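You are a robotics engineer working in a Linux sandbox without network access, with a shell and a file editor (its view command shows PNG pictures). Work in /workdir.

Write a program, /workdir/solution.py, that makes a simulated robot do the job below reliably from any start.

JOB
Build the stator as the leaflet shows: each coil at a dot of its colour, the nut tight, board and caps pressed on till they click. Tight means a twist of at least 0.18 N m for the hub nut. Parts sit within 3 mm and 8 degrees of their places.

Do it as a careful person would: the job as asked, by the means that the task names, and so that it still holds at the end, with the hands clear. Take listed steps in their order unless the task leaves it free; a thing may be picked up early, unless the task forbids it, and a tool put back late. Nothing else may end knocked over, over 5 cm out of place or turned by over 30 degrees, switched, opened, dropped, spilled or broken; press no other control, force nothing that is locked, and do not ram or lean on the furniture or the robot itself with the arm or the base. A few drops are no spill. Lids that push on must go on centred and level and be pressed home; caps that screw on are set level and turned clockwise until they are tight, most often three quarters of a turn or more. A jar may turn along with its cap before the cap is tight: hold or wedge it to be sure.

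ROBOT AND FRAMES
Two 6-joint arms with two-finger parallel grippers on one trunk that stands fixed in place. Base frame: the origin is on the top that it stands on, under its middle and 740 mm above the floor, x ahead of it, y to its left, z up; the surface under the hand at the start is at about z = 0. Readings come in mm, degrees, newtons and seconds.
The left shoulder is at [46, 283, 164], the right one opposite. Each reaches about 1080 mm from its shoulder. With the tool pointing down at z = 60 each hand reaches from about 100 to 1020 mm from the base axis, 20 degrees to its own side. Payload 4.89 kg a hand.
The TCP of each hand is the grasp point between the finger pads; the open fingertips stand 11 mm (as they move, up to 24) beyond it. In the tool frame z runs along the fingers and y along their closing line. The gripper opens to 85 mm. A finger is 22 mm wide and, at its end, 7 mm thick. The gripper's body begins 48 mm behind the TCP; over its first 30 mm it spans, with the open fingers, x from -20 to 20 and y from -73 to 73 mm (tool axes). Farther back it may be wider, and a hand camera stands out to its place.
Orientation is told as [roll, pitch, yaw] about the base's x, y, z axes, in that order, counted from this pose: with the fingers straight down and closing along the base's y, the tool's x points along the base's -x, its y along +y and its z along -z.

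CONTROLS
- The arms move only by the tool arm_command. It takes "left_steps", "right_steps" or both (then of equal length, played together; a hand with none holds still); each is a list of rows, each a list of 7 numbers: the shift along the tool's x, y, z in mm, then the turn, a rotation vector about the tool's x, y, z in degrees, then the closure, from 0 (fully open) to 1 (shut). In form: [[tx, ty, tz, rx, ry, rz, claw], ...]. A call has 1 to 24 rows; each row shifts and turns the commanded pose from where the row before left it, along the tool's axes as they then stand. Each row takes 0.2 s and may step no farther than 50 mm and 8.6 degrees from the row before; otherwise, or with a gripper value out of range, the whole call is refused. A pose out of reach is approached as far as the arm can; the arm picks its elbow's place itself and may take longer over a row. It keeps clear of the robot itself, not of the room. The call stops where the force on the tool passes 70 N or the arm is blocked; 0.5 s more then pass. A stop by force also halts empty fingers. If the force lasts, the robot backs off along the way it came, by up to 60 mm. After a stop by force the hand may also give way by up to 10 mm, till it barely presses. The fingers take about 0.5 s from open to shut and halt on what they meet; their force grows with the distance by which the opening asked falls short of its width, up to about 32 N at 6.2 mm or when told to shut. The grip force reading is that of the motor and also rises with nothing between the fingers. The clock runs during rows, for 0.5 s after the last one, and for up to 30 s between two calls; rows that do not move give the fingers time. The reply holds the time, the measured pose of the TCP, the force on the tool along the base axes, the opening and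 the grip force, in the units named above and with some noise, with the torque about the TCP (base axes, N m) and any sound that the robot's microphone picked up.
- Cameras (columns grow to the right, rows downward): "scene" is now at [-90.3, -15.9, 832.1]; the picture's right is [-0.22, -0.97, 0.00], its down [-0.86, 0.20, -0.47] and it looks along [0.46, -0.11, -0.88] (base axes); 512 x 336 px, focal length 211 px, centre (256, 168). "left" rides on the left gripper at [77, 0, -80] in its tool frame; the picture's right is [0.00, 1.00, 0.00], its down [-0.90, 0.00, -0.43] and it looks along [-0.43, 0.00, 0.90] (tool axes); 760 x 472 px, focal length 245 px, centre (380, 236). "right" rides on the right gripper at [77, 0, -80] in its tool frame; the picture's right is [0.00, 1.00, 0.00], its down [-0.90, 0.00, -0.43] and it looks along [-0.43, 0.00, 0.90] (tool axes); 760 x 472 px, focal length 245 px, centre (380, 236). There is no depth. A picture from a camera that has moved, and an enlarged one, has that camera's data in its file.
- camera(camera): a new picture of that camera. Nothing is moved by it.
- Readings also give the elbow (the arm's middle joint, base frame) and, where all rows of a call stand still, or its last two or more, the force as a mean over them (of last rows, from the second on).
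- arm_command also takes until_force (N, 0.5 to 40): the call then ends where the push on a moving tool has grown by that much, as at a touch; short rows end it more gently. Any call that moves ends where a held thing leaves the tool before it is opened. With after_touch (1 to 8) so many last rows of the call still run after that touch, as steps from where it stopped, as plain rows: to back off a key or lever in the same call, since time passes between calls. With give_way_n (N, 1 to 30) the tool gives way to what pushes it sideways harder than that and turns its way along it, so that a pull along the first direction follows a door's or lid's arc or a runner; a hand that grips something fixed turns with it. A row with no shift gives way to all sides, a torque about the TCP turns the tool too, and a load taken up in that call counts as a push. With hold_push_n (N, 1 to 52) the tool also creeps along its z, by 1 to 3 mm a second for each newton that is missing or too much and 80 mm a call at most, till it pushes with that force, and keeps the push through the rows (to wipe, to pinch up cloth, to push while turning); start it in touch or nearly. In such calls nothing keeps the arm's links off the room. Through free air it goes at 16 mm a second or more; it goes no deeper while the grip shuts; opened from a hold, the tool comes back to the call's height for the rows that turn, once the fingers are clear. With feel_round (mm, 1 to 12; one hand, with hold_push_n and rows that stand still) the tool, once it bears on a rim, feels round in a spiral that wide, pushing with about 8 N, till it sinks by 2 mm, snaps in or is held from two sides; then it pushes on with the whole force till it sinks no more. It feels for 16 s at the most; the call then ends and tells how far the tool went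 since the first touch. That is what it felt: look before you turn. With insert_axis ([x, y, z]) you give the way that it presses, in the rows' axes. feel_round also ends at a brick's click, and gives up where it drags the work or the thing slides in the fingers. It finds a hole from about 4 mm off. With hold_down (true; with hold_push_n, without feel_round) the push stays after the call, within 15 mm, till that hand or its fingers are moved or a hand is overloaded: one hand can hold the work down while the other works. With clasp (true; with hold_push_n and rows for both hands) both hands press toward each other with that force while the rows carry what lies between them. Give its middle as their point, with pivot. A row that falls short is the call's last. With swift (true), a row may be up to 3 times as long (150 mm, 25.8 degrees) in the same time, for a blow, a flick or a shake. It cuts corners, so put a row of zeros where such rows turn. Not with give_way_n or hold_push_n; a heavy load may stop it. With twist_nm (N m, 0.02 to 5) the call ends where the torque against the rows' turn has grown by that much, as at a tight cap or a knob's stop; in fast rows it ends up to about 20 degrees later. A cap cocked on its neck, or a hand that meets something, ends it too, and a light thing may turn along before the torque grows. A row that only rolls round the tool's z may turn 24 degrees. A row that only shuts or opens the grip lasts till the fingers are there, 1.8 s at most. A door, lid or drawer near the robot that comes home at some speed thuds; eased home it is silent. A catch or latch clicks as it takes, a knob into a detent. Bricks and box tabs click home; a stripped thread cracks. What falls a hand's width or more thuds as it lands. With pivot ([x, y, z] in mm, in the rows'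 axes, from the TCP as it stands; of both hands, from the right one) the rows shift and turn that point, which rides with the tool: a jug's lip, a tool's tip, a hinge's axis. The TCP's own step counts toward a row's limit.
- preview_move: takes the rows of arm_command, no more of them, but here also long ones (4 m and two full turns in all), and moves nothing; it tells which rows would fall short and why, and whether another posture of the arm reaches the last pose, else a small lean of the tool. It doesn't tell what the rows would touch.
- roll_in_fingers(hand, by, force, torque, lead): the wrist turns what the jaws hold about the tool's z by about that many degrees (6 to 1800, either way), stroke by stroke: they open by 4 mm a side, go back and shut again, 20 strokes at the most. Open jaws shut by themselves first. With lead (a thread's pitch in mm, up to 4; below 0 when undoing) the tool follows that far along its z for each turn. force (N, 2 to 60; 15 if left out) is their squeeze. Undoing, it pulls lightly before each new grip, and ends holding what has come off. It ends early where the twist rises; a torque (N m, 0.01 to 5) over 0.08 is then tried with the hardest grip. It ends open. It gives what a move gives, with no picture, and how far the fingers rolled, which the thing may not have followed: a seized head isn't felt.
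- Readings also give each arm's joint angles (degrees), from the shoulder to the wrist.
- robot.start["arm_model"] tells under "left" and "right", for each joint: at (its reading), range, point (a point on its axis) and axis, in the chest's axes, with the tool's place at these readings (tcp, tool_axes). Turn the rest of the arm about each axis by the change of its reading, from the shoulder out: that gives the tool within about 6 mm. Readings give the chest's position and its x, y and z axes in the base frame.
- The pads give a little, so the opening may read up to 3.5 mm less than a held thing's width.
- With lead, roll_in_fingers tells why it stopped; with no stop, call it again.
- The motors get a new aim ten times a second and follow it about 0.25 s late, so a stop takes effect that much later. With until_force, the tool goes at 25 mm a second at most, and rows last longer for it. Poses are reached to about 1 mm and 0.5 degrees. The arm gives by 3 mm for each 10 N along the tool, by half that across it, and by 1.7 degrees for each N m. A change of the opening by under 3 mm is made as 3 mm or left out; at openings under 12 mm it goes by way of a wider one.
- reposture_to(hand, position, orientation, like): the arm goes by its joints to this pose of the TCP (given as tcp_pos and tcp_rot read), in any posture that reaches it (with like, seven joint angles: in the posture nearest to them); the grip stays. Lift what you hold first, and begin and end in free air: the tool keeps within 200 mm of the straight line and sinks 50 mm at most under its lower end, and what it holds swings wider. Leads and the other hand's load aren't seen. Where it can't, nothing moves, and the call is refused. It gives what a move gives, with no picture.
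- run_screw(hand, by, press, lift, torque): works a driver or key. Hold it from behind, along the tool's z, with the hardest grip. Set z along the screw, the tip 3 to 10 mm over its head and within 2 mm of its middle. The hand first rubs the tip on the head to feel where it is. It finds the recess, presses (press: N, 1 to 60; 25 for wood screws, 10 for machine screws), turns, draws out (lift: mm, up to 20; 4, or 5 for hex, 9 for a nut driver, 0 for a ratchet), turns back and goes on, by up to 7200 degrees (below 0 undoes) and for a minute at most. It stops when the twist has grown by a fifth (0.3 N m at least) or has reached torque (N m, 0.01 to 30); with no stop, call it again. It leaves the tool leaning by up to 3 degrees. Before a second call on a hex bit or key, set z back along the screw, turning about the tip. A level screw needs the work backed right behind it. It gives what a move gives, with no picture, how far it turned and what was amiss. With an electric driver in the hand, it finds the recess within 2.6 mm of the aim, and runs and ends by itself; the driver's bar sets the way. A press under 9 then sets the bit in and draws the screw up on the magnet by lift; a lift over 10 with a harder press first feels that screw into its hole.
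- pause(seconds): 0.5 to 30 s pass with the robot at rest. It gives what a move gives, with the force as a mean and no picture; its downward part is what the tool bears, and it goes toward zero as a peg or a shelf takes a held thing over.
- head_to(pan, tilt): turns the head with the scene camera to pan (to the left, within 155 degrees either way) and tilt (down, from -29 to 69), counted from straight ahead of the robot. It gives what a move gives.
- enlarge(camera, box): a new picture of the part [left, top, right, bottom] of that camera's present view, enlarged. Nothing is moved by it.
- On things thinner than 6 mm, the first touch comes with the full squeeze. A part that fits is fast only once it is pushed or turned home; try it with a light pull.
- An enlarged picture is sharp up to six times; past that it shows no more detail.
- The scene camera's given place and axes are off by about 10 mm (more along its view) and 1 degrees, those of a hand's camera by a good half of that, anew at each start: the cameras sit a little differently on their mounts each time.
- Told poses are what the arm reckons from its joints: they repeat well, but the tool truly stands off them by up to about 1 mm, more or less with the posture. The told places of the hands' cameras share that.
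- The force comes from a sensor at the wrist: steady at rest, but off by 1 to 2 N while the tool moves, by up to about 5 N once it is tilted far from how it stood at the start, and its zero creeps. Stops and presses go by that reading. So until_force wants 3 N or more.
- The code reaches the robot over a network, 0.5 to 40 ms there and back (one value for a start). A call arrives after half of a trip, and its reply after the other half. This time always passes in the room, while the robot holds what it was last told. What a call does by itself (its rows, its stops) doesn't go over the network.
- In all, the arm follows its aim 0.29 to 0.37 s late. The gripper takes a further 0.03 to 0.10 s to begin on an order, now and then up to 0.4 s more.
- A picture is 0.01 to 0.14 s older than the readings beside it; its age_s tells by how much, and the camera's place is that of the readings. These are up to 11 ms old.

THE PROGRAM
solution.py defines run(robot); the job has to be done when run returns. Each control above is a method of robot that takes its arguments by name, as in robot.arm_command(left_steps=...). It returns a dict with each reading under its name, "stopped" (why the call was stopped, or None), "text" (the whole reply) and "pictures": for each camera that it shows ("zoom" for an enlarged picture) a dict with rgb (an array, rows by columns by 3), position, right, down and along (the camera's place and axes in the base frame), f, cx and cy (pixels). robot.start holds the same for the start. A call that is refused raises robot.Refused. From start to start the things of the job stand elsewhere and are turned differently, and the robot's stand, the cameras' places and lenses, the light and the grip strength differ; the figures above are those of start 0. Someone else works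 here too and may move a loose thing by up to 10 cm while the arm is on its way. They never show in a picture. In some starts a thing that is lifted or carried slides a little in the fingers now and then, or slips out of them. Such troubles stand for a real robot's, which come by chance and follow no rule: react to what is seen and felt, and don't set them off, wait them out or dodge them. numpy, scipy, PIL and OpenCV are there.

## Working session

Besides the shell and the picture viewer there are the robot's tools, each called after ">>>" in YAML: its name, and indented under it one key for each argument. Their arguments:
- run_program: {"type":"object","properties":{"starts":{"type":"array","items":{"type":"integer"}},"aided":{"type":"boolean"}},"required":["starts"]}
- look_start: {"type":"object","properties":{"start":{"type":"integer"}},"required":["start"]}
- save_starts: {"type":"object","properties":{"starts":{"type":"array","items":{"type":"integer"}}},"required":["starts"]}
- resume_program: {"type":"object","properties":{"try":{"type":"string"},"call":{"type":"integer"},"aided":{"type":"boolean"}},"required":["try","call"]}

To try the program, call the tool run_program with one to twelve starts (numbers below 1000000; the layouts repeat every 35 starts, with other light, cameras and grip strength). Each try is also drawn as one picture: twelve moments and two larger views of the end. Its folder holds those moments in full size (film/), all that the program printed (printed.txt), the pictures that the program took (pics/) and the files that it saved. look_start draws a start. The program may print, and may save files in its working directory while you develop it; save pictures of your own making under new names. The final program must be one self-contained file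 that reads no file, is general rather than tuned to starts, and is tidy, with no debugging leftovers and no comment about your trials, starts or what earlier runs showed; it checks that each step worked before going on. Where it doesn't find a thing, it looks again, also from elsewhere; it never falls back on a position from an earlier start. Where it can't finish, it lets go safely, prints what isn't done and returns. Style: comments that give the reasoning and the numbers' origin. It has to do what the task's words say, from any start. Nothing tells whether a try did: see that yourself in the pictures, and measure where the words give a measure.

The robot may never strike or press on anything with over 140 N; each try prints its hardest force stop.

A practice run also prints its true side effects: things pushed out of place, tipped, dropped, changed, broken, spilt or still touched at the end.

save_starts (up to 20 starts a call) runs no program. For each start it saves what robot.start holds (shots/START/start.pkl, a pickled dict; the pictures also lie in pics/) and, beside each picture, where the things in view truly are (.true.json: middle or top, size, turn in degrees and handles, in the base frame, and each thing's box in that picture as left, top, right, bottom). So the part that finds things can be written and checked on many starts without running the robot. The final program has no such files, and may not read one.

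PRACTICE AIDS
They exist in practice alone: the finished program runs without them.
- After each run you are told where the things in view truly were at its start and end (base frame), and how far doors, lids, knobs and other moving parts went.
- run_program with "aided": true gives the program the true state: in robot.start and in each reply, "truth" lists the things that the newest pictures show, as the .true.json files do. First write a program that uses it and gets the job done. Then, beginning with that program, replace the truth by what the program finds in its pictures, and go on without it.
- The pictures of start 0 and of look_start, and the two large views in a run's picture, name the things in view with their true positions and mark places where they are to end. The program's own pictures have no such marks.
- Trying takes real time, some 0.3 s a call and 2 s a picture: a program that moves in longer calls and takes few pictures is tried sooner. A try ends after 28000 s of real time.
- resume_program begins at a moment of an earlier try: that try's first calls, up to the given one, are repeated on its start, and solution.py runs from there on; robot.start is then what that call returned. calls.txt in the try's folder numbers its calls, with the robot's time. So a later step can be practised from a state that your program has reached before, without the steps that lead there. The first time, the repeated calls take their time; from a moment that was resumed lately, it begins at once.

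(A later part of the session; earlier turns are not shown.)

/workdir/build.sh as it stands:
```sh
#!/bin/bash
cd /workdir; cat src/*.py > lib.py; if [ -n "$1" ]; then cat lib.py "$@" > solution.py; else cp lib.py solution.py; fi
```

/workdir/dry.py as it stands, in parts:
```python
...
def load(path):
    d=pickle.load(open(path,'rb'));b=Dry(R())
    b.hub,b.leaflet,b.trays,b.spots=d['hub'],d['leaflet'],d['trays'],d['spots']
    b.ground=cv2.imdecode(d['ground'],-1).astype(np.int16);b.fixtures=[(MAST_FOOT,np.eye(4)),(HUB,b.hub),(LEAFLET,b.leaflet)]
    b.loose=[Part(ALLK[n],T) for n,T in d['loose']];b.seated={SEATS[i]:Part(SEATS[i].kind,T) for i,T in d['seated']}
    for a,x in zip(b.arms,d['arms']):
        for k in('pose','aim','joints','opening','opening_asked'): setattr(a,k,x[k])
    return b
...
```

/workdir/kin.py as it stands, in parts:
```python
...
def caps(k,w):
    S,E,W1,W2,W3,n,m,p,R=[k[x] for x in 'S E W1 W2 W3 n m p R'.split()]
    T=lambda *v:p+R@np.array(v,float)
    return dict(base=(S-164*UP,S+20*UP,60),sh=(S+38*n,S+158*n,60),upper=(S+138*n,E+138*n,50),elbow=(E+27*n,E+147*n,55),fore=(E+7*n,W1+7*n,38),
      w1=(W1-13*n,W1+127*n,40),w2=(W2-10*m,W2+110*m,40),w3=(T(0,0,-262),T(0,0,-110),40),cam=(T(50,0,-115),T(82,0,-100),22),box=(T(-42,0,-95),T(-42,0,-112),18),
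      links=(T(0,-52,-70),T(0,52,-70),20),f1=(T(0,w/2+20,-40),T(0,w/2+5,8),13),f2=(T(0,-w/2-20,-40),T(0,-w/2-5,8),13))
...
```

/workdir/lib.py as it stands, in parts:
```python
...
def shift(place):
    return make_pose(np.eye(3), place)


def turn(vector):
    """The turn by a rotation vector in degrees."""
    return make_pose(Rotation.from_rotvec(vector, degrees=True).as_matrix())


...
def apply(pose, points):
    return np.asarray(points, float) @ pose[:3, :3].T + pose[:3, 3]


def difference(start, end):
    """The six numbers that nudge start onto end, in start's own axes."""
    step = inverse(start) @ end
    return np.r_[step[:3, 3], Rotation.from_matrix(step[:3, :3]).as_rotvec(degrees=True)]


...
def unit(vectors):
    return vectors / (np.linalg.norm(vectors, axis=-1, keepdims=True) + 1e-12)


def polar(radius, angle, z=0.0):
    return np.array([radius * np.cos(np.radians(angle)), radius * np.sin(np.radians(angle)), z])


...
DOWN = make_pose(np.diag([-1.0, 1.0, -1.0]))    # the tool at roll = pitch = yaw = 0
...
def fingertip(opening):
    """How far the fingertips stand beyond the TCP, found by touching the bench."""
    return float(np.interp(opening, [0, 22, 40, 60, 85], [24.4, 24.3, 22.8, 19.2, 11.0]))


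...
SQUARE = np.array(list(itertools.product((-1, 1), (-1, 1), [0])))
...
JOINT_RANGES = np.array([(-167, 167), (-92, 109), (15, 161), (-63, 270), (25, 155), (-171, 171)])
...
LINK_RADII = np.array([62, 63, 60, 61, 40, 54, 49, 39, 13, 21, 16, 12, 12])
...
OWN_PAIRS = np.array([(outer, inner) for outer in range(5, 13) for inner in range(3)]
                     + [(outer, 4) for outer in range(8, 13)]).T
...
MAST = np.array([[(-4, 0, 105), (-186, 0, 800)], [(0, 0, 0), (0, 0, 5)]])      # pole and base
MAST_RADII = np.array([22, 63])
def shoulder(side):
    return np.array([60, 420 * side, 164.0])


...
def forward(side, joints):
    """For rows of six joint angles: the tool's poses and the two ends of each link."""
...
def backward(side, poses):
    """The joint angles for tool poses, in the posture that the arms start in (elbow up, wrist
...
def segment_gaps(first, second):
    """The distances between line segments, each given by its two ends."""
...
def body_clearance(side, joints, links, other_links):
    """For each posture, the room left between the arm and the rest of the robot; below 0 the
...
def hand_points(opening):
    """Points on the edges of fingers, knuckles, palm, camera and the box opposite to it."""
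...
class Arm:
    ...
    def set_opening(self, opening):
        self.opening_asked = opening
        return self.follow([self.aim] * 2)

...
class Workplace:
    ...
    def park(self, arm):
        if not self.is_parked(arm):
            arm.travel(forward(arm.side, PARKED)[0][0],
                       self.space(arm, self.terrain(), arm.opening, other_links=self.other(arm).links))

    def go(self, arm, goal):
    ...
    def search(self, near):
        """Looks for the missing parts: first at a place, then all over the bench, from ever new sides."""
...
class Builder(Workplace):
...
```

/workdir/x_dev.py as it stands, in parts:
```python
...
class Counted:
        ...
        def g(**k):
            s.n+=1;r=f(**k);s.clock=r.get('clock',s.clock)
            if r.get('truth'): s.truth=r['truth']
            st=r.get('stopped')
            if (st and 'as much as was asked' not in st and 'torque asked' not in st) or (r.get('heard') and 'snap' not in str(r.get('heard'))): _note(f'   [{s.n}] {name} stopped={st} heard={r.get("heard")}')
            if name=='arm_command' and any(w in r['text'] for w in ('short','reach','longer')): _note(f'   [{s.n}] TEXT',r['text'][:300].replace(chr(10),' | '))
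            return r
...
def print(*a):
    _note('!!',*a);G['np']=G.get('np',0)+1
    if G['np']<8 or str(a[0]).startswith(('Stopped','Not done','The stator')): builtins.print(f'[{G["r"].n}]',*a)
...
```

```bash
cd /workdir && ./build.sh && cat > t12.py <<'E'
from dev import *
d=pickle.load(open('runs/027_start54/fits/0130_look.pkl','rb'));P=d['arms'][1][0]
print(P,backward(-1,P))
for dz in (-50,0,50,100):
    Q=shift(Z*dz)@P;q=backward(-1,Q);L=forward(-1,q)[1];outer,inner=OWN_PAIRS
    own=(segment_gaps(L[:,outer],L[:,inner])-LINK_RADII[outer]-LINK_RADII[inner])[0];o=own.argsort()[:3]
    print(dz,q,[(outer[j],inner[j],round(own[j])) for j in o])
E
python t12.py; python - <<'E'
import pickle
d=pickle.load(open('/workdir/shots/0/start.pkl','rb'))
for j in d['arm_model']['right']['joints'] if 'joints' in d['arm_model']['right'] else d['arm_model']['right']: print(j)
E
```

```text
[[   0.07    1.      0.05  233.8 ]
 [   0.71   -0.08    0.7  -500.6 ]
 [   0.7    -0.01   -0.71  116.2 ]
 [   0.      0.      0.      1.  ]] [[-83.76 -18.92 140.95  77.87  82.88   8.39]]
-50 [[-83.76 -11.96 145.82  89.71  82.88   8.39]] [(np.int64(8), np.int64(1), 38), (np.int64(8), np.int64(2), 42), (np.int64(12), np.int64(1), 56)]
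0 [[-83.76 -18.92 140.95  77.87  82.88   8.39]] [(np.int64(12), np.int64(1), 27), (np.int64(12), np.int64(2), 32), (np.int64(10), np.int64(1), 57)]
50 [[-83.76 -23.49 135.3   67.65  82.88   8.39]] [(np.int64(12), np.int64(1), 15), (np.int64(12), np.int64(2), 20), (np.int64(11), np.int64(1), 49)]
100 [[-83.76 -26.2  129.05  58.7   82.88   8.39]] [(np.int64(12), np.int64(1), 29), (np.int64(12), np.int64(2), 34), (np.int64(11), np.int64(1), 59)]
at
range
point
axis
slides
tcp
tool_axes
```

```bash
cd /workdir && cat > x_pv.py <<'E'

import pickle,re
def run(robot):
    b=Builder(robot);L,R=b.arms
    b.ground[:]=0
    rng=np.random.default_rng(1);out=[]
    for arm,other in ((L,R),(R,L)):
      b.park(other)
      b.go(arm,shift([350,150*arm.side,350])@DOWN)
      oL=other.links
      def clear(P):
        q=backward(arm.side,P);ok=np.isfinite(q).all(1);c=np.full(len(q),-np.inf)
        if ok.any(): c[ok]=body_clearance(arm.side,q[ok],forward(arm.side,q[ok])[1],oL)
        return c,q
      for opening in (25,38,58,85):
        arm.set_opening(opening);claw=1-opening/85;n=0;tries=0
        while n<(210 if opening<85 else 90) and tries<40000:
            tries+=1
            what=n%7
            centre=shoulder(-arm.side) if what<3 else shoulder(arm.side) if what<6 else np.zeros(3)
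            ang=rng.uniform(0,360);z=rng.choice([rng.uniform(15,70),rng.uniform(15,260)])
            ax=turn(polar(rng.choice([0,rng.uniform(0,56)]),rng.uniform(0,360)))@turn(Z*rng.uniform(0,360))@DOWN
            rs=np.arange(330,40,-5.0);P=np.array([shift(centre*[1,1,0]+polar(r,ang,z))@ax for r in rs])
            c,q=clear(P)
            bad=np.flatnonzero(c<0)
            if len(bad)==0 or bad[0]<10 or not np.isfinite(c[bad[0]]): continue
            k=bad[0];P=P[k-10:k+7]
            if c[k-10]<25: continue
            line=np.linspace(arm.joints,q[k-10],40);ll=forward(arm.side,line)[1]
            if body_clearance(arm.side,line,ll,oL).min()<20: continue
            way=list(forward(arm.side,np.linspace(arm.joints,q[k-10],8)[1:-1])[0])+list(P)
            ch=[arm.aim]+way
            try: t=robot.preview_move(**{arm.name+'_steps':[[*difference(a,c_).tolist(),claw] for a,c_ in zip(ch,ch[1:])]})['text']
            except robot.Refused as e: continue
            n+=1;out.append(dict(side=arm.side,opening=arm.opening,what=what,way=np.array(way),text=t,other=other.joints))
    pickle.dump(out,open('pv.pkl','wb'));print(len(out))
E
./build.sh x_pv.py
```

```text
(no output)
```

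>>> run_program:
  starts: [0]
  aided: true

```text
start 0: the program ran to its end; ended at 93 s after 1455 calls; force stops 0; side effects: none; picture: runs/028_start0/film.png
truly, at the start (base frame, mm): yellow coil segment middle [163.0, 179.0, 28.0], turned -178.0 degrees; yellow coil segment middle [308.0, -331.0, 28.0], turned -177.0 degrees; green coil segment middle [243.0, 116.0, 28.0], turned -175.0 degrees; green coil segment middle [236.0, -402.0, 28.0], turned 179.0 degrees; blue coil segment middle [175.0, 39.0, 28.0], turned -172.0 degrees; blue coil segment middle [311.0, -471.0, 28.0], turned -178.0 degrees; yellow coil segment middle [249.0, 46.0, 28.0], turned -176.0 degrees; green coil segment middle [237.0, 185.0, 28.0], turned -173.0 degrees; green coil segment middle [235.0, -332.0, 28.0], turned -179.0 degrees; blue coil segment middle [169.0, 109.0, 28.0], turned -177.0 degrees; blue coil segment middle [310.0, -400.0, 28.0], turned -176.0 degrees; terminal plate middle [401.0, 38.0, 7.0], turned 14.0 degrees; hall board middle [487.0, -138.0, 7.0], turned -28.0 degrees; yellow terminal cap middle [519.0, -428.0, 7.0], turned 63.0 degrees; green terminal cap middle [508.0, -251.0, 11.0], turned -66.0 degrees; blue terminal cap middle [390.0, -359.0, 7.0], turned 99.0 degrees
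truly, at the end (base frame, mm): yellow coil segment middle [163.0, 179.0, 28.0], turned -178.0 degrees; yellow coil segment middle [308.0, -331.0, 28.0], turned -177.0 degrees; green coil segment middle [243.0, 116.0, 28.0], turned -175.0 degrees; green coil segment middle [236.0, -402.0, 28.0], turned 179.0 degrees; blue coil segment middle [175.0, 39.0, 28.0], turned -172.0 degrees; blue coil segment middle [311.0, -471.0, 28.0], turned -178.0 degrees; yellow coil segment middle [249.0, 46.0, 28.0], turned -176.0 degrees; yellow coil segment middle [237.0, -472.0, 28.0], turned 178.0 degrees; green coil segment middle [237.0, 185.0, 28.0], turned -173.0 degrees; green coil segment middle [235.0, -332.0, 28.0], turned -179.0 degrees; blue coil segment middle [169.0, 109.0, 28.0], turned -177.0 degrees; blue coil segment middle [310.0, -400.0, 28.0], turned -176.0 degrees; terminal plate middle [401.0, 38.0, 7.0], turned 14.0 degrees; brass spacer middle [180.0, -100.0, 6.0], turned -165.0 degrees; hall board middle [487.0, -138.0, 7.0], turned -28.0 degrees; yellow terminal cap middle [519.0, -428.0, 7.0], turned 63.0 degrees
1440
```

```bash
cd /workdir && ./build.sh && cat > pvs.py <<'E'
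from dev import *
import re,collections
def samples(run='028_start0'):
    D=pickle.load(open(f'runs/{run}/pv.pkl','rb'));S=[];C=collections.Counter()
    for d in D:
        t=d['text'];m=re.search(r'\(row (\d+): ([^;]*); short by ([\d.]+) mm',t)
        if not m: C['none']+=1;S.append(dict(d,P=d['way'][-1],why='free'));continue
        k,why,s=int(m[1])-1,m[2],float(m[3]);C[why,d['what']//3,k>6]+=1
        if k<=6 or 'meet' not in why or s>12: continue
        u=unit(d['way'][k][:3,3]-d['way'][k-1][:3,3]);S.append(dict(d,P=shift(-u*s)@d['way'][k],why=why,short=s))
    return S,C
if __name__=='__main__':
    S,C=samples()
    for k in sorted(C,key=str): print(k,C[k])
    print(np.percentile([s['short'] for s in S if 'short' in s],[0,10,50,90,100]))
    G=collections.defaultdict(list)
    for s in S:
        if s['why']=='free': continue
        q=backward(s['side'],s['P']);L=forward(s['side'],q)[1][0];oL=forward(-s['side'],s['other'])[1][0]
        if s['what']<3: g=segment_gaps(L[1:,None],oL)-LINK_RADII[1:,None]-LINK_RADII;k=np.unravel_index(g.argmin(),g.shape);key=('other',int(k[0])+1,int(k[1]))
        elif s['what']<6: o,i=OWN_PAIRS;g=segment_gaps(L[o],L[i])-LINK_RADII[o]-LINK_RADII[i];key=('own',int(o[g.argmin()]),int(i[g.argmin()]))
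        else: g=segment_gaps(L[1:,None],MAST)-LINK_RADII[1:,None]-MAST_RADII;k=np.unravel_index(g.argmin(),g.shape);key=('mast',int(k[0])+1,int(k[1]))
        G[key[0],min(key[1],11),key[2]].append(g.min())
    for k in sorted(G):
        if len(G[k])>4: print(k,len(G[k]),np.percentile(G[k],[0,10,50,90,100]).round())
E
python pvs.py
```

```text
("the arm would meet the robot's body", 0, True) 215
("the arm would meet the robot's body", 1, True) 618
("the arm would meet the robot's body", 2, False) 1
("the arm would meet the robot's body", 2, True) 193
('the arm would meet the other arm', 0, True) 378
none 35
[3. 3. 5. 7. 8.]
('mast', 5, 0) 12 [-10.  -6.  -1.   1.   3.]
('mast', 6, 0) 44 [-9. -6. -3.  2.  5.]
('mast', 8, 0) 22 [-6. -5.  1.  3.  4.]
('mast', 9, 0) 17 [-8. -7. -2.  4.  5.]
('mast', 10, 0) 8 [-6. -3. -1.  4.  6.]
('mast', 11, 0) 16 [-18. -18. -10.  -1.   3.]
('mast', 11, 1) 74 [-22. -15.  -5.   5.  21.]
('other', 6, 0) 21 [-9. -3.  4. 23. 38.]
('other', 6, 1) 5 [13. 15. 18. 30. 38.]
('other', 6, 2) 23 [-12.  -1.  12.  22.  24.]
('other', 6, 3) 8 [-1. -0.  4. 17. 18.]
('other', 7, 3) 15 [ 1.  3. 20. 24. 25.]
('other', 8, 0) 97 [ 2.  9. 16. 23. 42.]
('other', 8, 1) 28 [ 2.  5. 15. 24. 35.]
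('other', 9, 0) 86 [-3.  7. 14. 26. 60.]
('other', 9, 1) 21 [ 1.  6.  9. 18. 21.]
('other', 10, 0) 62 [-6. 10. 17. 34. 38.]
('other', 10, 1) 20 [-3.  2. 15. 24. 47.]
('other', 11, 0) 184 [-17.  -4.  14.  32. 133.]
('other', 11, 1) 12 [-5.  3. 13. 19. 23.]
('own', 5, 0) 165 [20. 21. 22. 23. 26.]
('own', 6, 2) 115 [17. 20. 22. 23. 24.]
('own', 8, 1) 72 [ 3. 16. 22. 25. 32.]
('own', 9, 1) 17 [12. 16. 23. 29. 39.]
('own', 10, 1) 48 [10. 15. 20. 24. 29.]
('own', 11, 0) 22 [-0.  4. 25. 41. 58.]
('own', 11, 1) 172 [-8.  6. 19. 31. 62.]
('own', 11, 2) 5 [20. 22. 28. 33. 34.]
```

```bash
cd /workdir && cat > t13.py <<'E'
from pvs import *
S,_=samples();S=[s for s in S if s['why']!='free']
# look at the raw geometry: hand points against the base's axis, for "robot's body" near a base
rows=[]
for s in S:
    if s['what']<6:
        base=shoulder(-s['side'] if s['what']<3 else s['side'])
        q=backward(s['side'],s['P']);L=forward(s['side'],q)[1][0]
        pts=apply(s['P'],hand_points(round(s['opening'])));r=np.hypot(*(pts[:,:2]-base[:2]).T)
        k=r.argmin();rows.append((s['what']//3,'other' in s['why'],r[k],pts[k,2],hand_points(round(s['opening']))[k][2],s['opening']))
rows=np.array(rows)
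im=np.full((700,1000,3),255,np.uint8)
for w,o,r,z,tz,op in rows:
    x=int(r*2+500*w);y=int(680-z*1.8)
    if r<240: cv2.circle(im,(x,y),4 if tz>-20 else 2,(0,0,255) if o else (255,0,0),-1)
for w in (0,1):
    for r in (50,75,100,150): cv2.line(im,(500*w+2*r,0),(500*w+2*r,700),(200,200,200));cv2.putText(im,str(r),(500*w+2*r,695),0,.4,(0,0,0))
for z in (0,50,100,150,200,250): cv2.line(im,(0,int(680-z*1.8)),(1000,int(680-z*1.8)),(200,200,200));cv2.putText(im,str(z),(0,int(680-z*1.8)),0,.4,(0,0,0))
cv2.imwrite('v/a.png',im)
E
python t13.py
```

```text
(no output)
```

View /workdir/v/a.png

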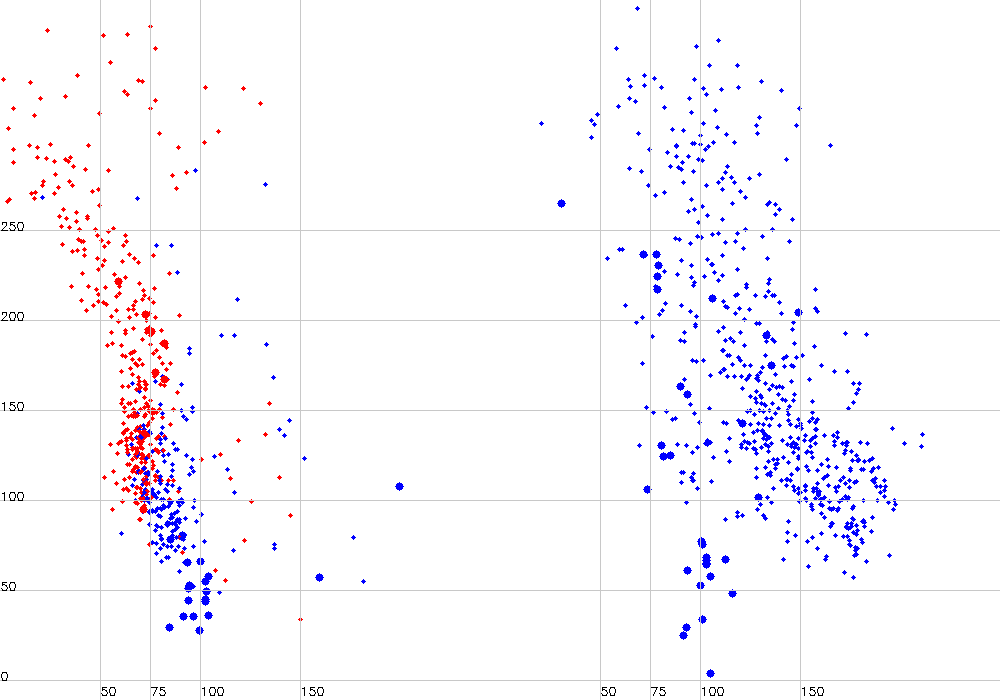

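```bash
cd /workdir && cat > fit2.py <<'E'
from pvs import *
S,_=samples()
free=np.array([s['why']=='free' for s in S]);oth=np.array(['other' in s['why'] for s in S]);what=np.array([s['what']//3 for s in S])
W=np.array([s['opening'] for s in S]);TIP=np.array([fingertip(w) for w in W]);P=np.array([s['P'] for s in S]);side=np.array([s['side'] for s in S])
Q=np.array([backward(s['side'],s['P'])[0] for s in S]);ok=np.isfinite(Q).all(1)
A=np.array([forward(s['side'],q)[1][0][:7] for s,q in zip(S,Q)]);O=np.array([forward(-s['side'],s['other'])[1][0][:7] for s in S])
p0=dict(r0=62,r1=63,r2=60,r3=61,r4=40,r5=54,r6=49,r7=39,rc=13,cx0=50,cz0=-115,cx1=87,cz1=-100,rb=21,bx=-42,bz0=-95,bz1=-112,b7=-110,
 pr=5,px=7,py=5,pz=5,px2=7,py2=9,pz2=42,kr=10,kx=8,ky=17,kz=48,kx2=8,ky2=45,ky2w=.2,kz2=-70,
 own=22,other=9,body=22,R=80,H=45,mast=22,disc=63,dh=5,cy=0)
K=list(p0)
def hand(p):
    n=len(W);o=np.ones(n);caps=[[(0*o,0*o,-262*o),(0*o,0*o,p['b7']*o)],[(p['cx0']*o,0*o,p['cz0']*o),(p['cx1']*o,0*o,p['cz1']*o)],[(p['bx']*o,0*o,p['bz0']*o),(p['bx']*o,0*o,p['bz1']*o)]]
    r=[p['r7'],p['rc'],p['rb']]
    for sx in(1,-1):
        for sy in(1,-1):
            caps.append([(sx*p['px']*o,sy*(W/2+p['py']),TIP-p['pz']),(sx*p['px2']*o,sy*(W/2+p['py2']),TIP-p['pz2'])]);r.append(p['pr'])
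            caps.append([(sx*p['kx']*o,sy*(W/2+p['ky']),TIP-p['kz']),(sx*p['kx2']*o,sy*(p['ky2']+p['ky2w']*W),p['kz2']*o)]);r.append(p['kr'])
    c=np.transpose(caps,(3,0,1,2));return np.einsum('nij,nkej->nkei',P[:,:3,:3],c)+P[:,None,None,:3,3],np.array(r)
def clear(x,detail=False):
    p=dict(zip(K,x));H,rh=hand(p);L=np.concatenate([A,H],1);R=np.r_[[p[f'r{i}'] for i in range(7)],rh]
    own=(segment_gaps(L[:,5:,None],L[:,None,:3])-R[5:,None]-R[:3]-p['own'])
    other=segment_gaps(L[:,1:,None],O[:,None])-R[1:,None]-R[:7]-p['other']
    B=np.array([[(60,420,0),(60,420,p['H'])],[(60,-420,0),(60,-420,p['H'])],[(-4,0,105),(-186,0,800)],[(0,0,0),(0,0,p['dh'])]],float)
    body=segment_gaps(L[:,2:,None],B)-R[2:,None]-[p['R']+p['body'],p['R']+p['body'],p['mast'],p['disc']]
    if detail: return own,other,body
    return np.c_[own.min((1,2)),other.min((1,2)),body.min((1,2))]
def res(x):
    c=clear(x);m=c.min(1);r=np.where(free,np.minimum(m,0),np.where(oth,c[:,1],np.minimum(c[:,0],c[:,2])))
    r2=np.where(free,0,np.minimum(m-r,0)*(m<0))
    return np.nan_to_num(np.r_[r[ok],r2[ok],(x-x0)/12])
x0=np.array(list(p0.values()),float)
if __name__=='__main__':
    x=least_squares(res,x0,loss='soft_l1',f_scale=2,max_nfev=60).x;np.save('v/fit2.npy',x)
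    print({k:round(float(v),1) for k,v in zip(K,x)})
    r=res(x)[:ok.sum()];c=clear(x)[ok];print(np.percentile(r,[0,1,5,25,50,75,95,99,100]).round(1))
    G=collections.defaultdict(list);D=clear(x,True)
    for i,(ri,n) in enumerate(zip(r,np.flatnonzero(ok))):
        if free[n]: continue
        cl=1 if oth[n] else (0 if c[i,0]<c[i,2] else 2);g=D[cl][n];a,b=np.unravel_index(g.argmin(),g.shape);a+=(5,1,2)[cl]
        G[('own','other','body')[cl],int(a) if a<10 else ('pad','knuckle')[a%2],int(b)].append(ri)
    for k in sorted(G,key=str):
        if len(G[k])>5: print(k,len(G[k]),np.percentile(G[k],[0,10,50,90,100]).round())
E
OMP_NUM_THREADS=2 python fit2.py
```

```text
{'r0': 71.2, 'r1': 68.2, 'r2': 74.7, 'r3': 74.5, 'r4': 40.0, 'r5': 48.3, 'r6': 6.5, 'r7': 24.5, 'rc': 6.1, 'cx0': 49.9, 'cz0': -115.2, 'cx1': 85.8, 'cz1': -108.3, 'rb': 29.7, 'bx': -21.2, 'bz0': -101.7, 'bz1': -101.8, 'b7': -110.0, 'pr': -3.9, 'px': 2.5, 'py': 6.5, 'pz': 9.4, 'px2': 8.7, 'py2': -4.0, 'pz2': 38.8, 'kr': -2.4, 'kx': 14.3, 'ky': 16.2, 'kz': 58.6, 'kx2': 11.4, 'ky2': 53.9, 'ky2w': 0.1, 'kz2': -74.8, 'own': 14.9, 'other': 14.2, 'body': 20.5, 'R': 78.5, 'H': 58.6, 'mast': -1.9, 'disc': 53.9, 'dh': 19.0, 'cy': 0.0}
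[-31.6 -10.8  -5.1   0.    0.    0.    4.5  10.7  17. ]
('body', 2, 0) 512 [0. 0. 0. 0. 0.]
('body', 2, 1) 495 [0. 0. 0. 0. 0.]
('other', 'knuckle', 0) 79 [-13.  -6.   1.   6.  14.]
('other', 'knuckle', 1) 6 [-11.  -8.  -1.   5.   5.]
('other', 'pad', 0) 36 [-10.  -9.   1.   6.  15.]
('other', 7, 0) 8 [-1.  2.  4. 14. 16.]
('other', 7, 3) 25 [-12. -11.   2.  10.  12.]
('other', 8, 0) 92 [-13.  -5.   0.   6.  17.]
('other', 8, 1) 17 [-13. -10.  -0.   4.   6.]
('other', 8, 2) 12 [-31. -12.   0.   3.  12.]
('other', 9, 0) 80 [-13.  -5.  -0.   4.  10.]
('other', 9, 1) 13 [-2. -1.  1.  7. 11.]
('own', 5, 2) 6 [-2. -2. -1. -0. -0.]
```

```bash
cd /workdir && sed -i 's/body=segment_gaps(L\[:,2:,None\],B)-R\[2:,None\]/body=segment_gaps(L[:,4:,None],B)-R[4:,None]/;s/a+=(5,1,2)/a+=(5,1,4)/' fit2.py && OMP_NUM_THREADS=2 python fit2.py
```

```text
{'r0': 70.5, 'r1': 66.5, 'r2': 74.4, 'r3': 73.1, 'r4': 71.8, 'r5': 46.5, 'r6': 14.2, 'r7': 27.2, 'rc': 10.4, 'cx0': 49.2, 'cz0': -109.8, 'cx1': 83.2, 'cz1': -107.0, 'rb': 34.6, 'bx': -19.2, 'bz0': -106.1, 'bz1': -106.1, 'b7': -110.0, 'pr': 0.5, 'px': 5.7, 'py': 6.5, 'pz': 9.8, 'px2': 6.0, 'py2': 6.0, 'pz2': 42.4, 'kr': -1.0, 'kx': 12.3, 'ky': 29.0, 'kz': 61.6, 'kx2': 11.2, 'ky2': 60.3, 'ky2w': 0.1, 'kz2': -74.7, 'own': 20.6, 'other': 12.2, 'body': 25.1, 'R': 83.1, 'H': 46.7, 'mast': 30.1, 'disc': 59.3, 'dh': 38.3, 'cy': 0.0}
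[-30.8 -12.5  -8.1  -1.7   0.    1.6   7.8  52.1 143.1]
('body', 'knuckle', 0) 74 [-12.  -6.   1.  20.  83.]
('body', 'knuckle', 1) 64 [-9. -6.  0.  5. 45.]
('body', 'knuckle', 2) 23 [-6. -4.  0.  4.  7.]
('body', 'knuckle', 3) 27 [-6. -3.  1.  3.  4.]
('body', 'pad', 0) 34 [-16.  -7.   1.   6.   8.]
('body', 'pad', 1) 37 [-17.  -9.   1.   4.  57.]
('body', 'pad', 3) 44 [-11.  -8.  -0.   2.   5.]
('body', 4, 2) 14 [-12.  -6.  -0.  55.  81.]
('body', 5, 2) 50 [-9. -2.  1.  7. 12.]
('body', 8, 2) 25 [-9. -5. -1.  2.  3.]
('body', 9, 2) 18 [-7. -5. -1.  1.  6.]
('other', 'knuckle', 0) 75 [-13.  -8.  -2.   5.  12.]
('other', 'knuckle', 1) 7 [-10.  -7.   0.   6.   6.]
('other', 'pad', 0) 42 [-12. -11.  -1.   8.  11.]
('other', 7, 0) 8 [-1.  2.  4. 14. 16.]
('other', 7, 3) 24 [-12. -11.   3.  11.  12.]
('other', 8, 0) 93 [-11.  -6.   1.   5.  15.]
('other', 8, 1) 16 [-11.  -8.   1.   6.   8.]
('other', 8, 2) 13 [-30. -11.   2.   5.  13.]
('other', 9, 0) 84 [-14.  -5.  -0.   5.  12.]
('other', 9, 1) 9 [-2. -1.  1.  2.  2.]
('own', 'knuckle', 1) 11 [-8. -6. -0.  3.  6.]
('own', 'knuckle', 2) 97 [-6. -2.  0.  3. 31.]
('own', 'pad', 0) 8 [-14. -11.  -2.  18.  48.]
('own', 'pad', 1) 11 [-11.  -7.   1.   6.   7.]
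('own', 'pad', 2) 91 [-6. -3.  1.  3. 54.]
('own', 5, 0) 97 [-1. -1.  0.  1.  2.]
('own', 5, 2) 181 [-6. -1. -0.  1.  1.]
('own', 8, 1) 9 [-12. -11.  -5.   2.   4.]
('own', 8, 2) 64 [-5. -2. -0.  3.  9.]
('own', 9, 2) 18 [-8. -5. -0.  2. 12.]
```

```bash
cd /workdir && cat > t14.py <<'E'
from fit2 import *
x=np.load('v/fit2.npy');p=dict(zip(K,x));H,rh=hand(p);own,other,body=clear(x,True)
im=np.full((900,1400,3),255,np.uint8)
def col(v): v=np.clip(v/12,-1,1);return (int(255*max(-v,0)),int(160*(1-abs(v))),int(255*max(v,0)))
for n in np.flatnonzero(ok&~free&(what<2)):
    base=shoulder(-side[n] if what[n]==0 else side[n]);ax=np.array([base*[1,1,0],base*[1,1,0]+Z*(200 if oth[n] else 60)])
    if not oth[n] and what[n]==1 and own[n].min()<body[n].min(): continue
    t=np.linspace(0,1,9)[:,None,None];pts=(H[n][:,0]+t*(H[n][:,1]-H[n][:,0])).reshape(-1,3);rr=np.tile(rh,9)
    g=segment_gaps(np.stack([pts,pts+.01],1),ax)-rr;k=g.argmin();d=pts[k]-base*[1,1,0];s=1 if base[1]>0 else -1
    r=np.hypot(*d[:2])-rr[k];v=g[k]-(83 if oth[n] else 105)
    ox=700*oth[n];u=unit(d[:2])*r
    if abs(v)<40:
        cv2.circle(im,(int(ox+350+u[0]*2),int(250-u[1]*s*2)),4,col(v),-1 if s>0 else 1)
        cv2.circle(im,(int(ox+100+r*3),int(890-d[2]*1.5)),4,col(v),-1 if s>0 else 1)
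for ox in (0,700):
    for r in (75,100): cv2.circle(im,(ox+350,250),2*r,(180,180,180));cv2.line(im,(ox+100+3*r,500),(ox+100+3*r,900),(180,180,180))
    for z in (0,50,100,150,200): cv2.line(im,(ox,int(890-z*1.5)),(ox+600,int(890-z*1.5)),(200,200,200))
cv2.imwrite('v/a.png',im)
E
python t14.py
```

```text
(no output)
```

View /workdir/v/a.png

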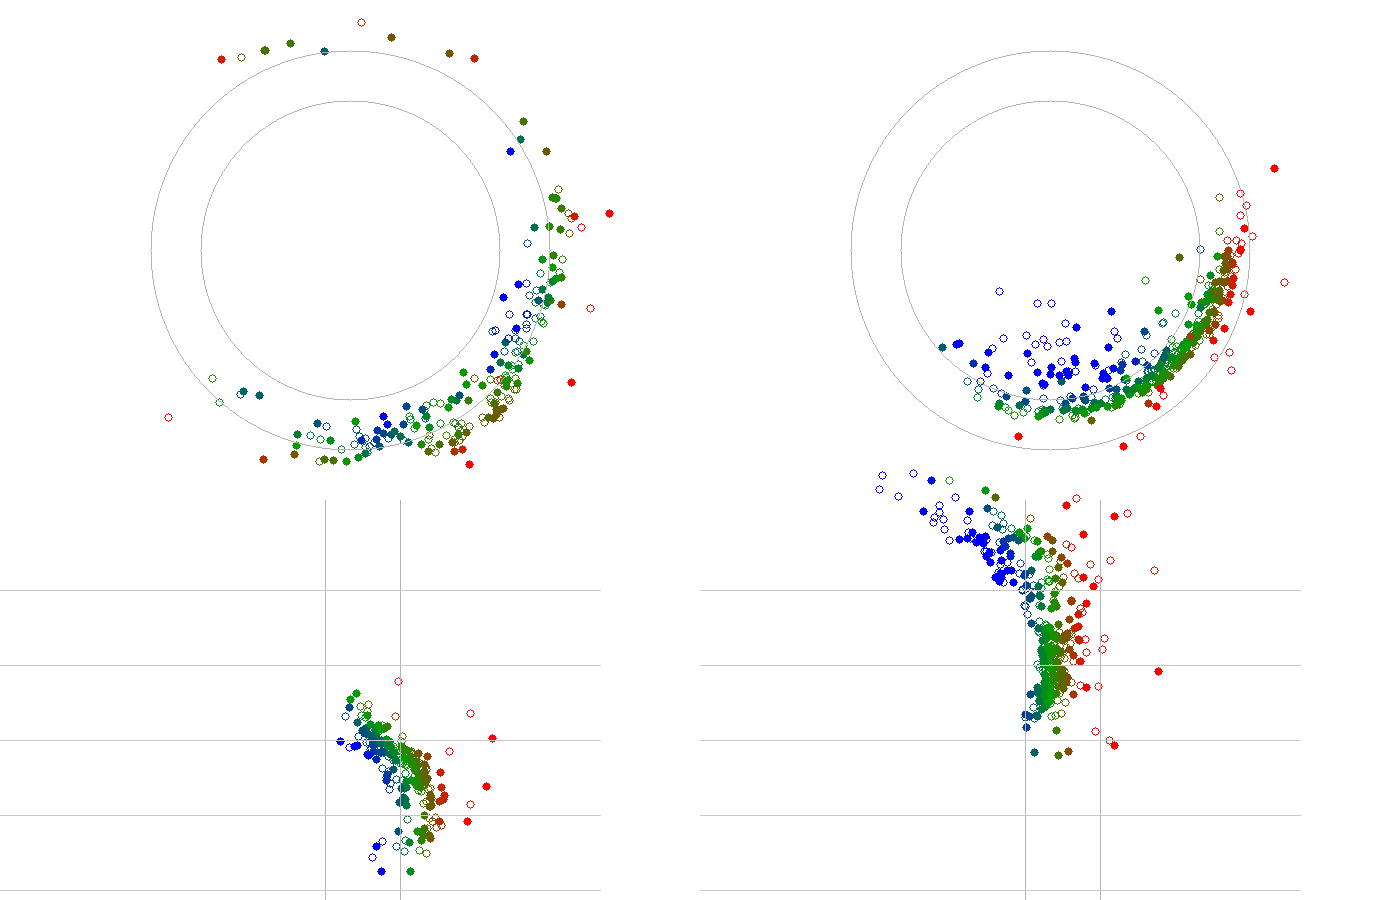

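```bash
cd /workdir && cat > x_pv.py <<'E'

import pickle,re
def run(robot):
    b=Builder(robot);L,R=b.arms
    b.ground[:]=0;out=[]
    for arm,other in ((R,L),):
      b.park(other)
      b.go(arm,shift([350,-150*arm.side,350])@DOWN)
      oL=other.links;base=shoulder(other.side)*[1,1,0]
      arm.set_opening(36);claw=1-36/85
      for ang in (0,-25,-50,-75,-100,-130,-160):
        for lean,yaw,flip in itertools.product((0,10,20,30,45,55),(-30,0,30),(0,180)):
            # x of this frame points away from the base
            ax=turn(Z*(ang+yaw))@turn(Y*lean)@turn(Z*flip)@DOWN
            tips=apply(ax,SQUARE*[11,18,0]+Z*fingertip(23));z=1.8-tips[:,2].min()
            rs=np.arange(190,65,-8.0);P=np.array([shift(base+polar(r,ang,z))@ax for r in rs]);q=backward(arm.side,P)
            if not np.isfinite(q).all() or (q<JOINT_RANGES[:,0]).any() or (q>JOINT_RANGES[:,1]).any(): continue
            way=list(forward(arm.side,np.linspace(arm.joints,q[0],8)[1:-1])[0])+list(P);ch=[arm.aim]+way
            try: t=robot.preview_move(**{arm.name+'_steps':[[*difference(a,c_).tolist(),claw] for a,c_ in zip(ch,ch[1:])]})['text']
            except robot.Refused as e: continue
            out.append(dict(side=arm.side,opening=arm.opening,what=0,way=np.array(way),text=t,other=other.joints,key=(ang,lean,yaw,flip)))
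    pickle.dump(out,open('pv.pkl','wb'));print(len(out))
E
./build.sh x_pv.py
cat > t15.py <<'E'
from pvs import *
S,C=samples('029_start0');print(C);T={}
for s in S:
    if s['why']=='free': continue
    ang,lean,yaw,flip=s['key'];base=shoulder(1)
    pts=apply(s['P'],[(x,0,z) for x in np.linspace(-11,11,23) for z in np.linspace(0,24.3,25)]);pts=pts[pts[:,2]<11]
    T[s['key']]=f"{np.hypot(*(pts[:,:2]-base[:2]).T).min():.0f}{'o' if 'other' in s['why'] else ' '}"
for ang in (0,-25,-50,-75,-100,-130,-160):
    for flip in (0,180): print(f'{ang:4} {flip:3}',' | '.join(' '.join(f"{T.get((ang,lean,yaw,flip),'-'):>4}" for yaw in(-30,0,30)) for lean in (0,10,20,30,45,55)))
E
```

```text
(no output)
```

>>> run_program:
  starts: [0]
  aided: true

```text
start 0: the program ran to its end; ended at 23 s after 226 calls; force stops 0; side effects: none; picture: runs/029_start0/film.png
truly, at the start (base frame, mm): yellow coil segment middle [163.0, 179.0, 28.0], turned -178.0 degrees; yellow coil segment middle [308.0, -331.0, 28.0], turned -177.0 degrees; green coil segment middle [243.0, 116.0, 28.0], turned -175.0 degrees; green coil segment middle [236.0, -402.0, 28.0], turned 179.0 degrees; blue coil segment middle [175.0, 39.0, 28.0], turned -172.0 degrees; blue coil segment middle [311.0, -471.0, 28.0], turned -178.0 degrees; yellow coil segment middle [249.0, 46.0, 28.0], turned -176.0 degrees; green coil segment middle [237.0, 185.0, 28.0], turned -173.0 degrees; green coil segment middle [235.0, -332.0, 28.0], turned -179.0 degrees; blue coil segment middle [169.0, 109.0, 28.0], turned -177.0 degrees; blue coil segment middle [310.0, -400.0, 28.0], turned -176.0 degrees; terminal plate middle [401.0, 38.0, 7.0], turned 14.0 degrees; hall board middle [487.0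, -138.0, 7.0], turned -28.0 degrees; yellow terminal cap middle [519.0, -428.0, 7.0], turned 63.0 degrees; green terminal cap middle [508.0, -251.0, 11.0], turned -66.0 degrees; blue terminal cap middle [390.0, -359.0, 7.0], turned 99.0 degrees
truly, at the end (base frame, mm): yellow coil segment middle [163.0, 179.0, 28.0], turned -178.0 degrees; yellow coil segment middle [308.0, -331.0, 28.0], turned -177.0 degrees; green coil segment middle [243.0, 116.0, 28.0], turned -175.0 degrees; green coil segment middle [236.0, -402.0, 28.0], turned 179.0 degrees; blue coil segment middle [175.0, 39.0, 28.0], turned -172.0 degrees; blue coil segment middle [311.0, -471.0, 28.0], turned -178.0 degrees; yellow coil segment middle [249.0, 46.0, 28.0], turned -176.0 degrees; green coil segment middle [237.0, 185.0, 28.0], turned -173.0 degrees; green coil segment middle [235.0, -332.0, 28.0], turned -179.0 degrees; blue coil segment middle [169.0, 109.0, 28.0], turned -177.0 degrees; blue coil segment middle [310.0, -400.0, 28.0], turned -176.0 degrees; terminal plate middle [401.0, 38.0, 7.0], turned 14.0 degrees; brass spacer middle [180.0, -100.0, 6.0], turned -165.0 degrees; hall board middle [487.0, -138.0, 7.0], turned -28.0 degrees; yellow terminal cap middle [519.0, -428.0, 7.0], turned 63.0 degrees; green terminal cap middle [508.0, -251.0, 11.0], turned -66.0 degrees
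222
```

```bash
cd /workdir && ./build.sh && python t15.py
```

```text
Counter({("the arm would meet the robot's body", 0, True): 72, ('the arm would meet the other arm', 0, True): 69, ('the arm would meet the other arm', 0, False): 59, ("the arm would meet the robot's body", 0, False): 22})
   0   0    - 168o 150o | 155o 150o 137o | 129o 127o    - | 110o 106o    - | 101     -    - |  99     -    -
   0 180 137  135  137  | 111o 106o 127  | 101   93     - | 103   94     - | 101     -    - |  99     -    -
 -25   0 154o 165o 148o | 140o 144o 135o | 121o 120o 117o | 104o  98o 102o | 101   89   97  |  99   86   95 
 -25 180 127o 124o 125o | 115o 101o 113  | 107   88  105  | 104   89  102  | 101   89   97  |  99   86   95 
 -50   0 151o 164o 147o | 136o 142o 133o | 116o 115o 115o | 108   95o 106o | 107   93  104  | 105   90  102 
 -50 180 124o 122o 123o | 111   99o 108o | 108   93  105  | 108   94  106  | 107   93  104  | 105   90  102 
 -75   0    - 162o 147o |    - 141o 133o |    - 114o 114o |    -  93o 106  |    -  92  105  |    -  89  103 
 -75 180 123o 121o 125o | 112   98o 116  | 104   92  108  | 101   92  106  |    -  92  105  |    -  89  103 
-100   0 147o    - 147o | 133o    - 133o |    -    - 114o |    -    - 101o |    -    -    - |    -    -    -
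-100 180 124o 120o 122o | 115   99o 106o |    -    - 100  |    -    - 101  |    -    -    - |    -    -    -
-130   0    -    -    - |    -    -    - |    -    -    - |    -    -    - |    -    -    - |    -    -    -
-130 180    - 121o 125o |    -  98o 116  |    -    -    - |    -    -    - |    -    -    - |    -    -    -
-160   0    -    -    - |    -    -    - |    -    -    - |    -    -    - |    -    -    - |    -    -    -
-160 180    -    -    - |    -    -    - |    -    -    - |    -    -    - |    -    -    - |    -    -    -
```

```bash
cd /workdir && ./build.sh && cat > fit2.py <<'E'
from pvs import *
S=samples()[0];S2=samples('029_start0')[0];wt=np.r_[np.ones(len(S)),np.ones(len(S2))*1.5];S=S+S2
free=np.array([s['why']=='free' for s in S]);oth=np.array(['other' in s['why'] for s in S]);what=np.array([s['what']//3 for s in S])
W=np.array([s['opening'] for s in S]);TIP=np.array([fingertip(w) for w in W]);P=np.array([s['P'] for s in S]);side=np.array([s['side'] for s in S])
Q=np.array([backward(s['side'],s['P'])[0] for s in S]);ok=np.isfinite(Q).all(1)
A=np.array([forward(s['side'],q)[1][0][:7] for s,q in zip(S,Q)]);O=np.array([forward(-s['side'],s['other'])[1][0][:7] for s in S])
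p0=dict(r0=62,r1=63,r2=60,r3=61,r4=40,r5=54,r6=49,r7=39,rc=13,cx0=50,cz0=-115,cx1=87,cz1=-100,rb=21,bx=-42,bz0=-95,bz1=-112,b7=-110,
 pr=12,py=7,pz=12,py2=9,pz2=42,kr=18,ky=17,kz=48,ky2=45,ky2w=.2,kz2=-70,
 own=22,other=12,R=88,H=50,H0=40,mast=22,disc=58,dh=20,s0=0,top=0,bot=120,off=0)
K=list(p0);x0=np.array(list(p0.values()),float);sig=np.array([1.5 if k in('r2','r3','r4','r5','r6','own') else .1 if k=='ky2w' else 25 if k in('s0','bot','H','H0','dh') else 8 for k in K])
def hand(p):
    n=len(W);o=np.ones(n);caps=[[(0*o,0*o,-262*o),(0*o,0*o,p['b7']*o)],[(p['cx0']*o,0*o,p['cz0']*o),(p['cx1']*o,0*o,p['cz1']*o)],[(p['bx']*o,0*o,p['bz0']*o),(p['bx']*o,0*o,p['bz1']*o)]]
    r=[p['r7'],p['rc'],p['rb']]
    for sy in(1,-1):
        caps.append([(0*o,sy*(W/2+p['py']),TIP-p['pz']),(0*o,sy*(W/2+p['py2']),TIP-p['pz2'])]);r.append(p['pr'])
        caps.append([(0*o,sy*(W/2+p['ky']),TIP-p['kz']),(0*o,sy*(p['ky2']+p['ky2w']*W),p['kz2']*o)]);r.append(p['kr'])
    c=np.transpose(caps,(3,0,1,2));return np.einsum('nij,nkej->nkei',P[:,:3,:3],c)+P[:,None,None,:3,3],np.array(r)
def adj(A,p):
    A=A.copy();u=unit(A[:,1,1]-A[:,1,0]);A[:,1,0]+=p['s0']*u;A[:,0,1,2]+=p['top'];A[:,0,0,2]=p['bot'];A[:,0]+=p['off']*u[:,None];return A
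def clear(x,detail=False):
    p=dict(zip(K,x));H,rh=hand(p);L=np.concatenate([adj(A,p),H],1);R=np.r_[[p[f'r{i}'] for i in range(7)],rh]
    own=(segment_gaps(L[:,5:,None],L[:,None,:3])-R[5:,None]-R[:3]-p['own'])
    other=segment_gaps(L[:,1:,None],adj(O,p)[:,None])-R[1:,None]-R[:7]-p['other']
    B=np.array([[(60,420,p['H0']),(60,420,p['H'])],[(60,-420,p['H0']),(60,-420,p['H'])],[(-4,0,105),(-186,0,800)],[(0,0,0),(0,0,p['dh'])]],float)
    body=segment_gaps(L[:,4:,None],B)-R[4:,None]-[p['R'],p['R'],p['mast'],p['disc']]
    if detail: return own,other,body
    return np.c_[own.min((1,2)),other.min((1,2)),body.min((1,2))]
def res(x):
    c=clear(x);m=c.min(1);r=np.where(free,np.minimum(m,0),m)
    r2=np.where(free,0,np.where(oth,c[:,1],np.minimum(c[:,0],c[:,2]))-m)*.3
    return np.nan_to_num(np.r_[(r*wt)[ok],r2[ok],3*(x-x0)/sig])
if __name__=='__main__':
    x=least_squares(res,x0,loss='soft_l1',f_scale=3,max_nfev=60).x;np.save('v/fit2.npy',x)
    print({k:round(float(v),1) for k,v in zip(K,x)})
    c=clear(x)[ok];r=c.min(1);print(np.percentile(r[~free[ok]],[0,1,5,25,50,75,95,99,100]).round(1),np.percentile(r[wt[ok]>1],[0,5,50,95,100]).round())
    G=collections.defaultdict(list);D=clear(x,True)
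    for i,(ri,n) in enumerate(zip(r,np.flatnonzero(ok))):
        if free[n]: continue
        cl=c[i].argmin();g=D[cl][n];a,b=np.unravel_index(g.argmin(),g.shape);a+=(5,1,4)[cl]
        G[('own','other','body')[cl],int(a) if a<10 else ('pad','knuckle')[a%2],int(b)].append(ri)
    for k in sorted(G,key=str):
        if len(G[k])>12: print(k,len(G[k]),np.percentile(G[k],[0,10,50,90,100]).round())
    for i in np.argsort(-r)[:14]:
        n=np.flatnonzero(ok)[i]
        if not free[n]: print(round(r[i]),S[n]['why'][15:],what[n],side[n],P[n][:3,3].round(),Q[n].round())
E
OMP_NUM_THREADS=2 python fit2.py
```

```text
{'r0': 69.8, 'r1': 63.1, 'r2': 59.1, 'r3': 61.4, 'r4': 43.5, 'r5': 53.7, 'r6': 42.2, 'r7': 41.5, 'rc': 18.3, 'cx0': 49.8, 'cz0': -114.5, 'cx1': 79.9, 'cz1': -104.4, 'rb': 29.1, 'bx': -29.2, 'bz0': -99.1, 'bz1': -110.2, 'b7': -110.0, 'pr': 12.9, 'py': 4.6, 'pz': 15.6, 'py2': 8.8, 'pz2': 42.0, 'kr': 21.2, 'ky': 14.1, 'kz': 58.4, 'ky2': 45.2, 'ky2w': 0.1, 'kz2': -71.0, 'own': 24.2, 'other': 11.4, 'R': 98.4, 'H': 53.1, 'H0': 53.1, 'mast': 23.3, 'disc': 54.9, 'dh': 28.7, 's0': -0.4, 'top': -12.6, 'bot': 120.9, 'off': 7.6}
[-19.4 -12.8  -7.5  -1.9   0.1   2.    7.2  27.5  55.8] [-9. -6. -0.  5. 10.]
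('body', 'knuckle', 0) 95 [-13.  -5.   1.   6.   8.]
('body', 'knuckle', 1) 72 [-8. -6.  0.  6. 21.]
('body', 'knuckle', 2) 23 [-7. -4. -0.  3.  9.]
('body', 'knuckle', 3) 29 [-5. -2.  0.  4.  6.]
('body', 'pad', 0) 86 [-17.  -5.  -0.   7.  12.]
('body', 'pad', 1) 28 [-6. -3.  4.  7. 10.]
('body', 'pad', 3) 44 [-9. -5. -0.  4.  7.]
('body', 5, 2) 41 [-11.  -6.  -1.   2.   7.]
('body', 6, 2) 14 [-3. -3.  5.  8. 11.]
('body', 8, 2) 25 [-10.  -4.  -1.   3.   3.]
('body', 9, 2) 15 [-5. -3.  1.  5.  7.]
('other', 'knuckle', 0) 80 [-7. -4. -1.  6.  9.]
('other', 'pad', 0) 39 [-6. -5. -0.  6.  7.]
('other', 6, 0) 14 [-9. -7. -1. 10. 29.]
('other', 7, 3) 27 [-13. -12.   1.  10.  13.]
('other', 8, 0) 129 [-13.  -3.   1.   4.  15.]
('other', 8, 1) 22 [-11.  -8.  -0.   9.  15.]
('other', 9, 0) 79 [-7. -4.  0.  5. 53.]
('own', 'knuckle', 1) 115 [-14.  -7.   1.   3.  28.]
('own', 'pad', 1) 96 [-15.  -4.   1.   4.  56.]
('own', 5, 0) 277 [-3. -1.  0.  1.  3.]
('own', 8, 1) 79 [-19.  -7.  -0.   2.   4.]
('own', 9, 1) 14 [-7. -4.  3.  5. 13.]
56 eet the robot's body 1 1 [263. 439. 245.] [-46. -52. 133.  81.  90.  69.]
53 eet the robot's body 0 1 [ -62. -236.  117.] [91. 55. 42. 57. 96. 83.]
47 eet the robot's body 1 -1 [ 265. -440.  217.] [-46. -52. 137.  85.  90. -73.]
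43 eet the robot's body 1 1 [193. 510. 231.] [ -44.  -52.  139.   87.  116. -121.]
41 eet the robot's body 0 1 [ 319. -601.   62.] [ 68.  79.  29. 160.  86.   4.]
40 eet the robot's body 0 1 [-114. -297.  194.] [83. 53. 38. 55. 60. 71.]
38 eet the robot's body 0 1 [ -95. -242.   31.] [ 93.  55.  53.  74.  92. -50.]
34 eet the robot's body 1 -1 [ 237. -508.  222.] [-69. -54. 137.  83.  90. -93.]
32 eet the robot's body 1 1 [231. 509. 245.] [-72. -54. 133.  79.  90. -90.]
31 eet the robot's body 0 1 [ 187. -207.   28.] [70. 65. 39. 50. 98. 41.]
31 eet the robot's body 1 1 [256. 461. 221.] [ -54.  -53.  137.   83.   90. -121.]
30 eet the robot's body 0 1 [ -67. -288.  131.] [90. 54. 39. 65. 91. 39.]
29 eet the robot's body 0 -1 [326. 459.  49.] [ 71.  61.  63. 163. 113. -62.]
28 eet the robot's body 1 -1 [ 248. -404.  219.] [-40. -54. 136.  80.  90.  34.]
```

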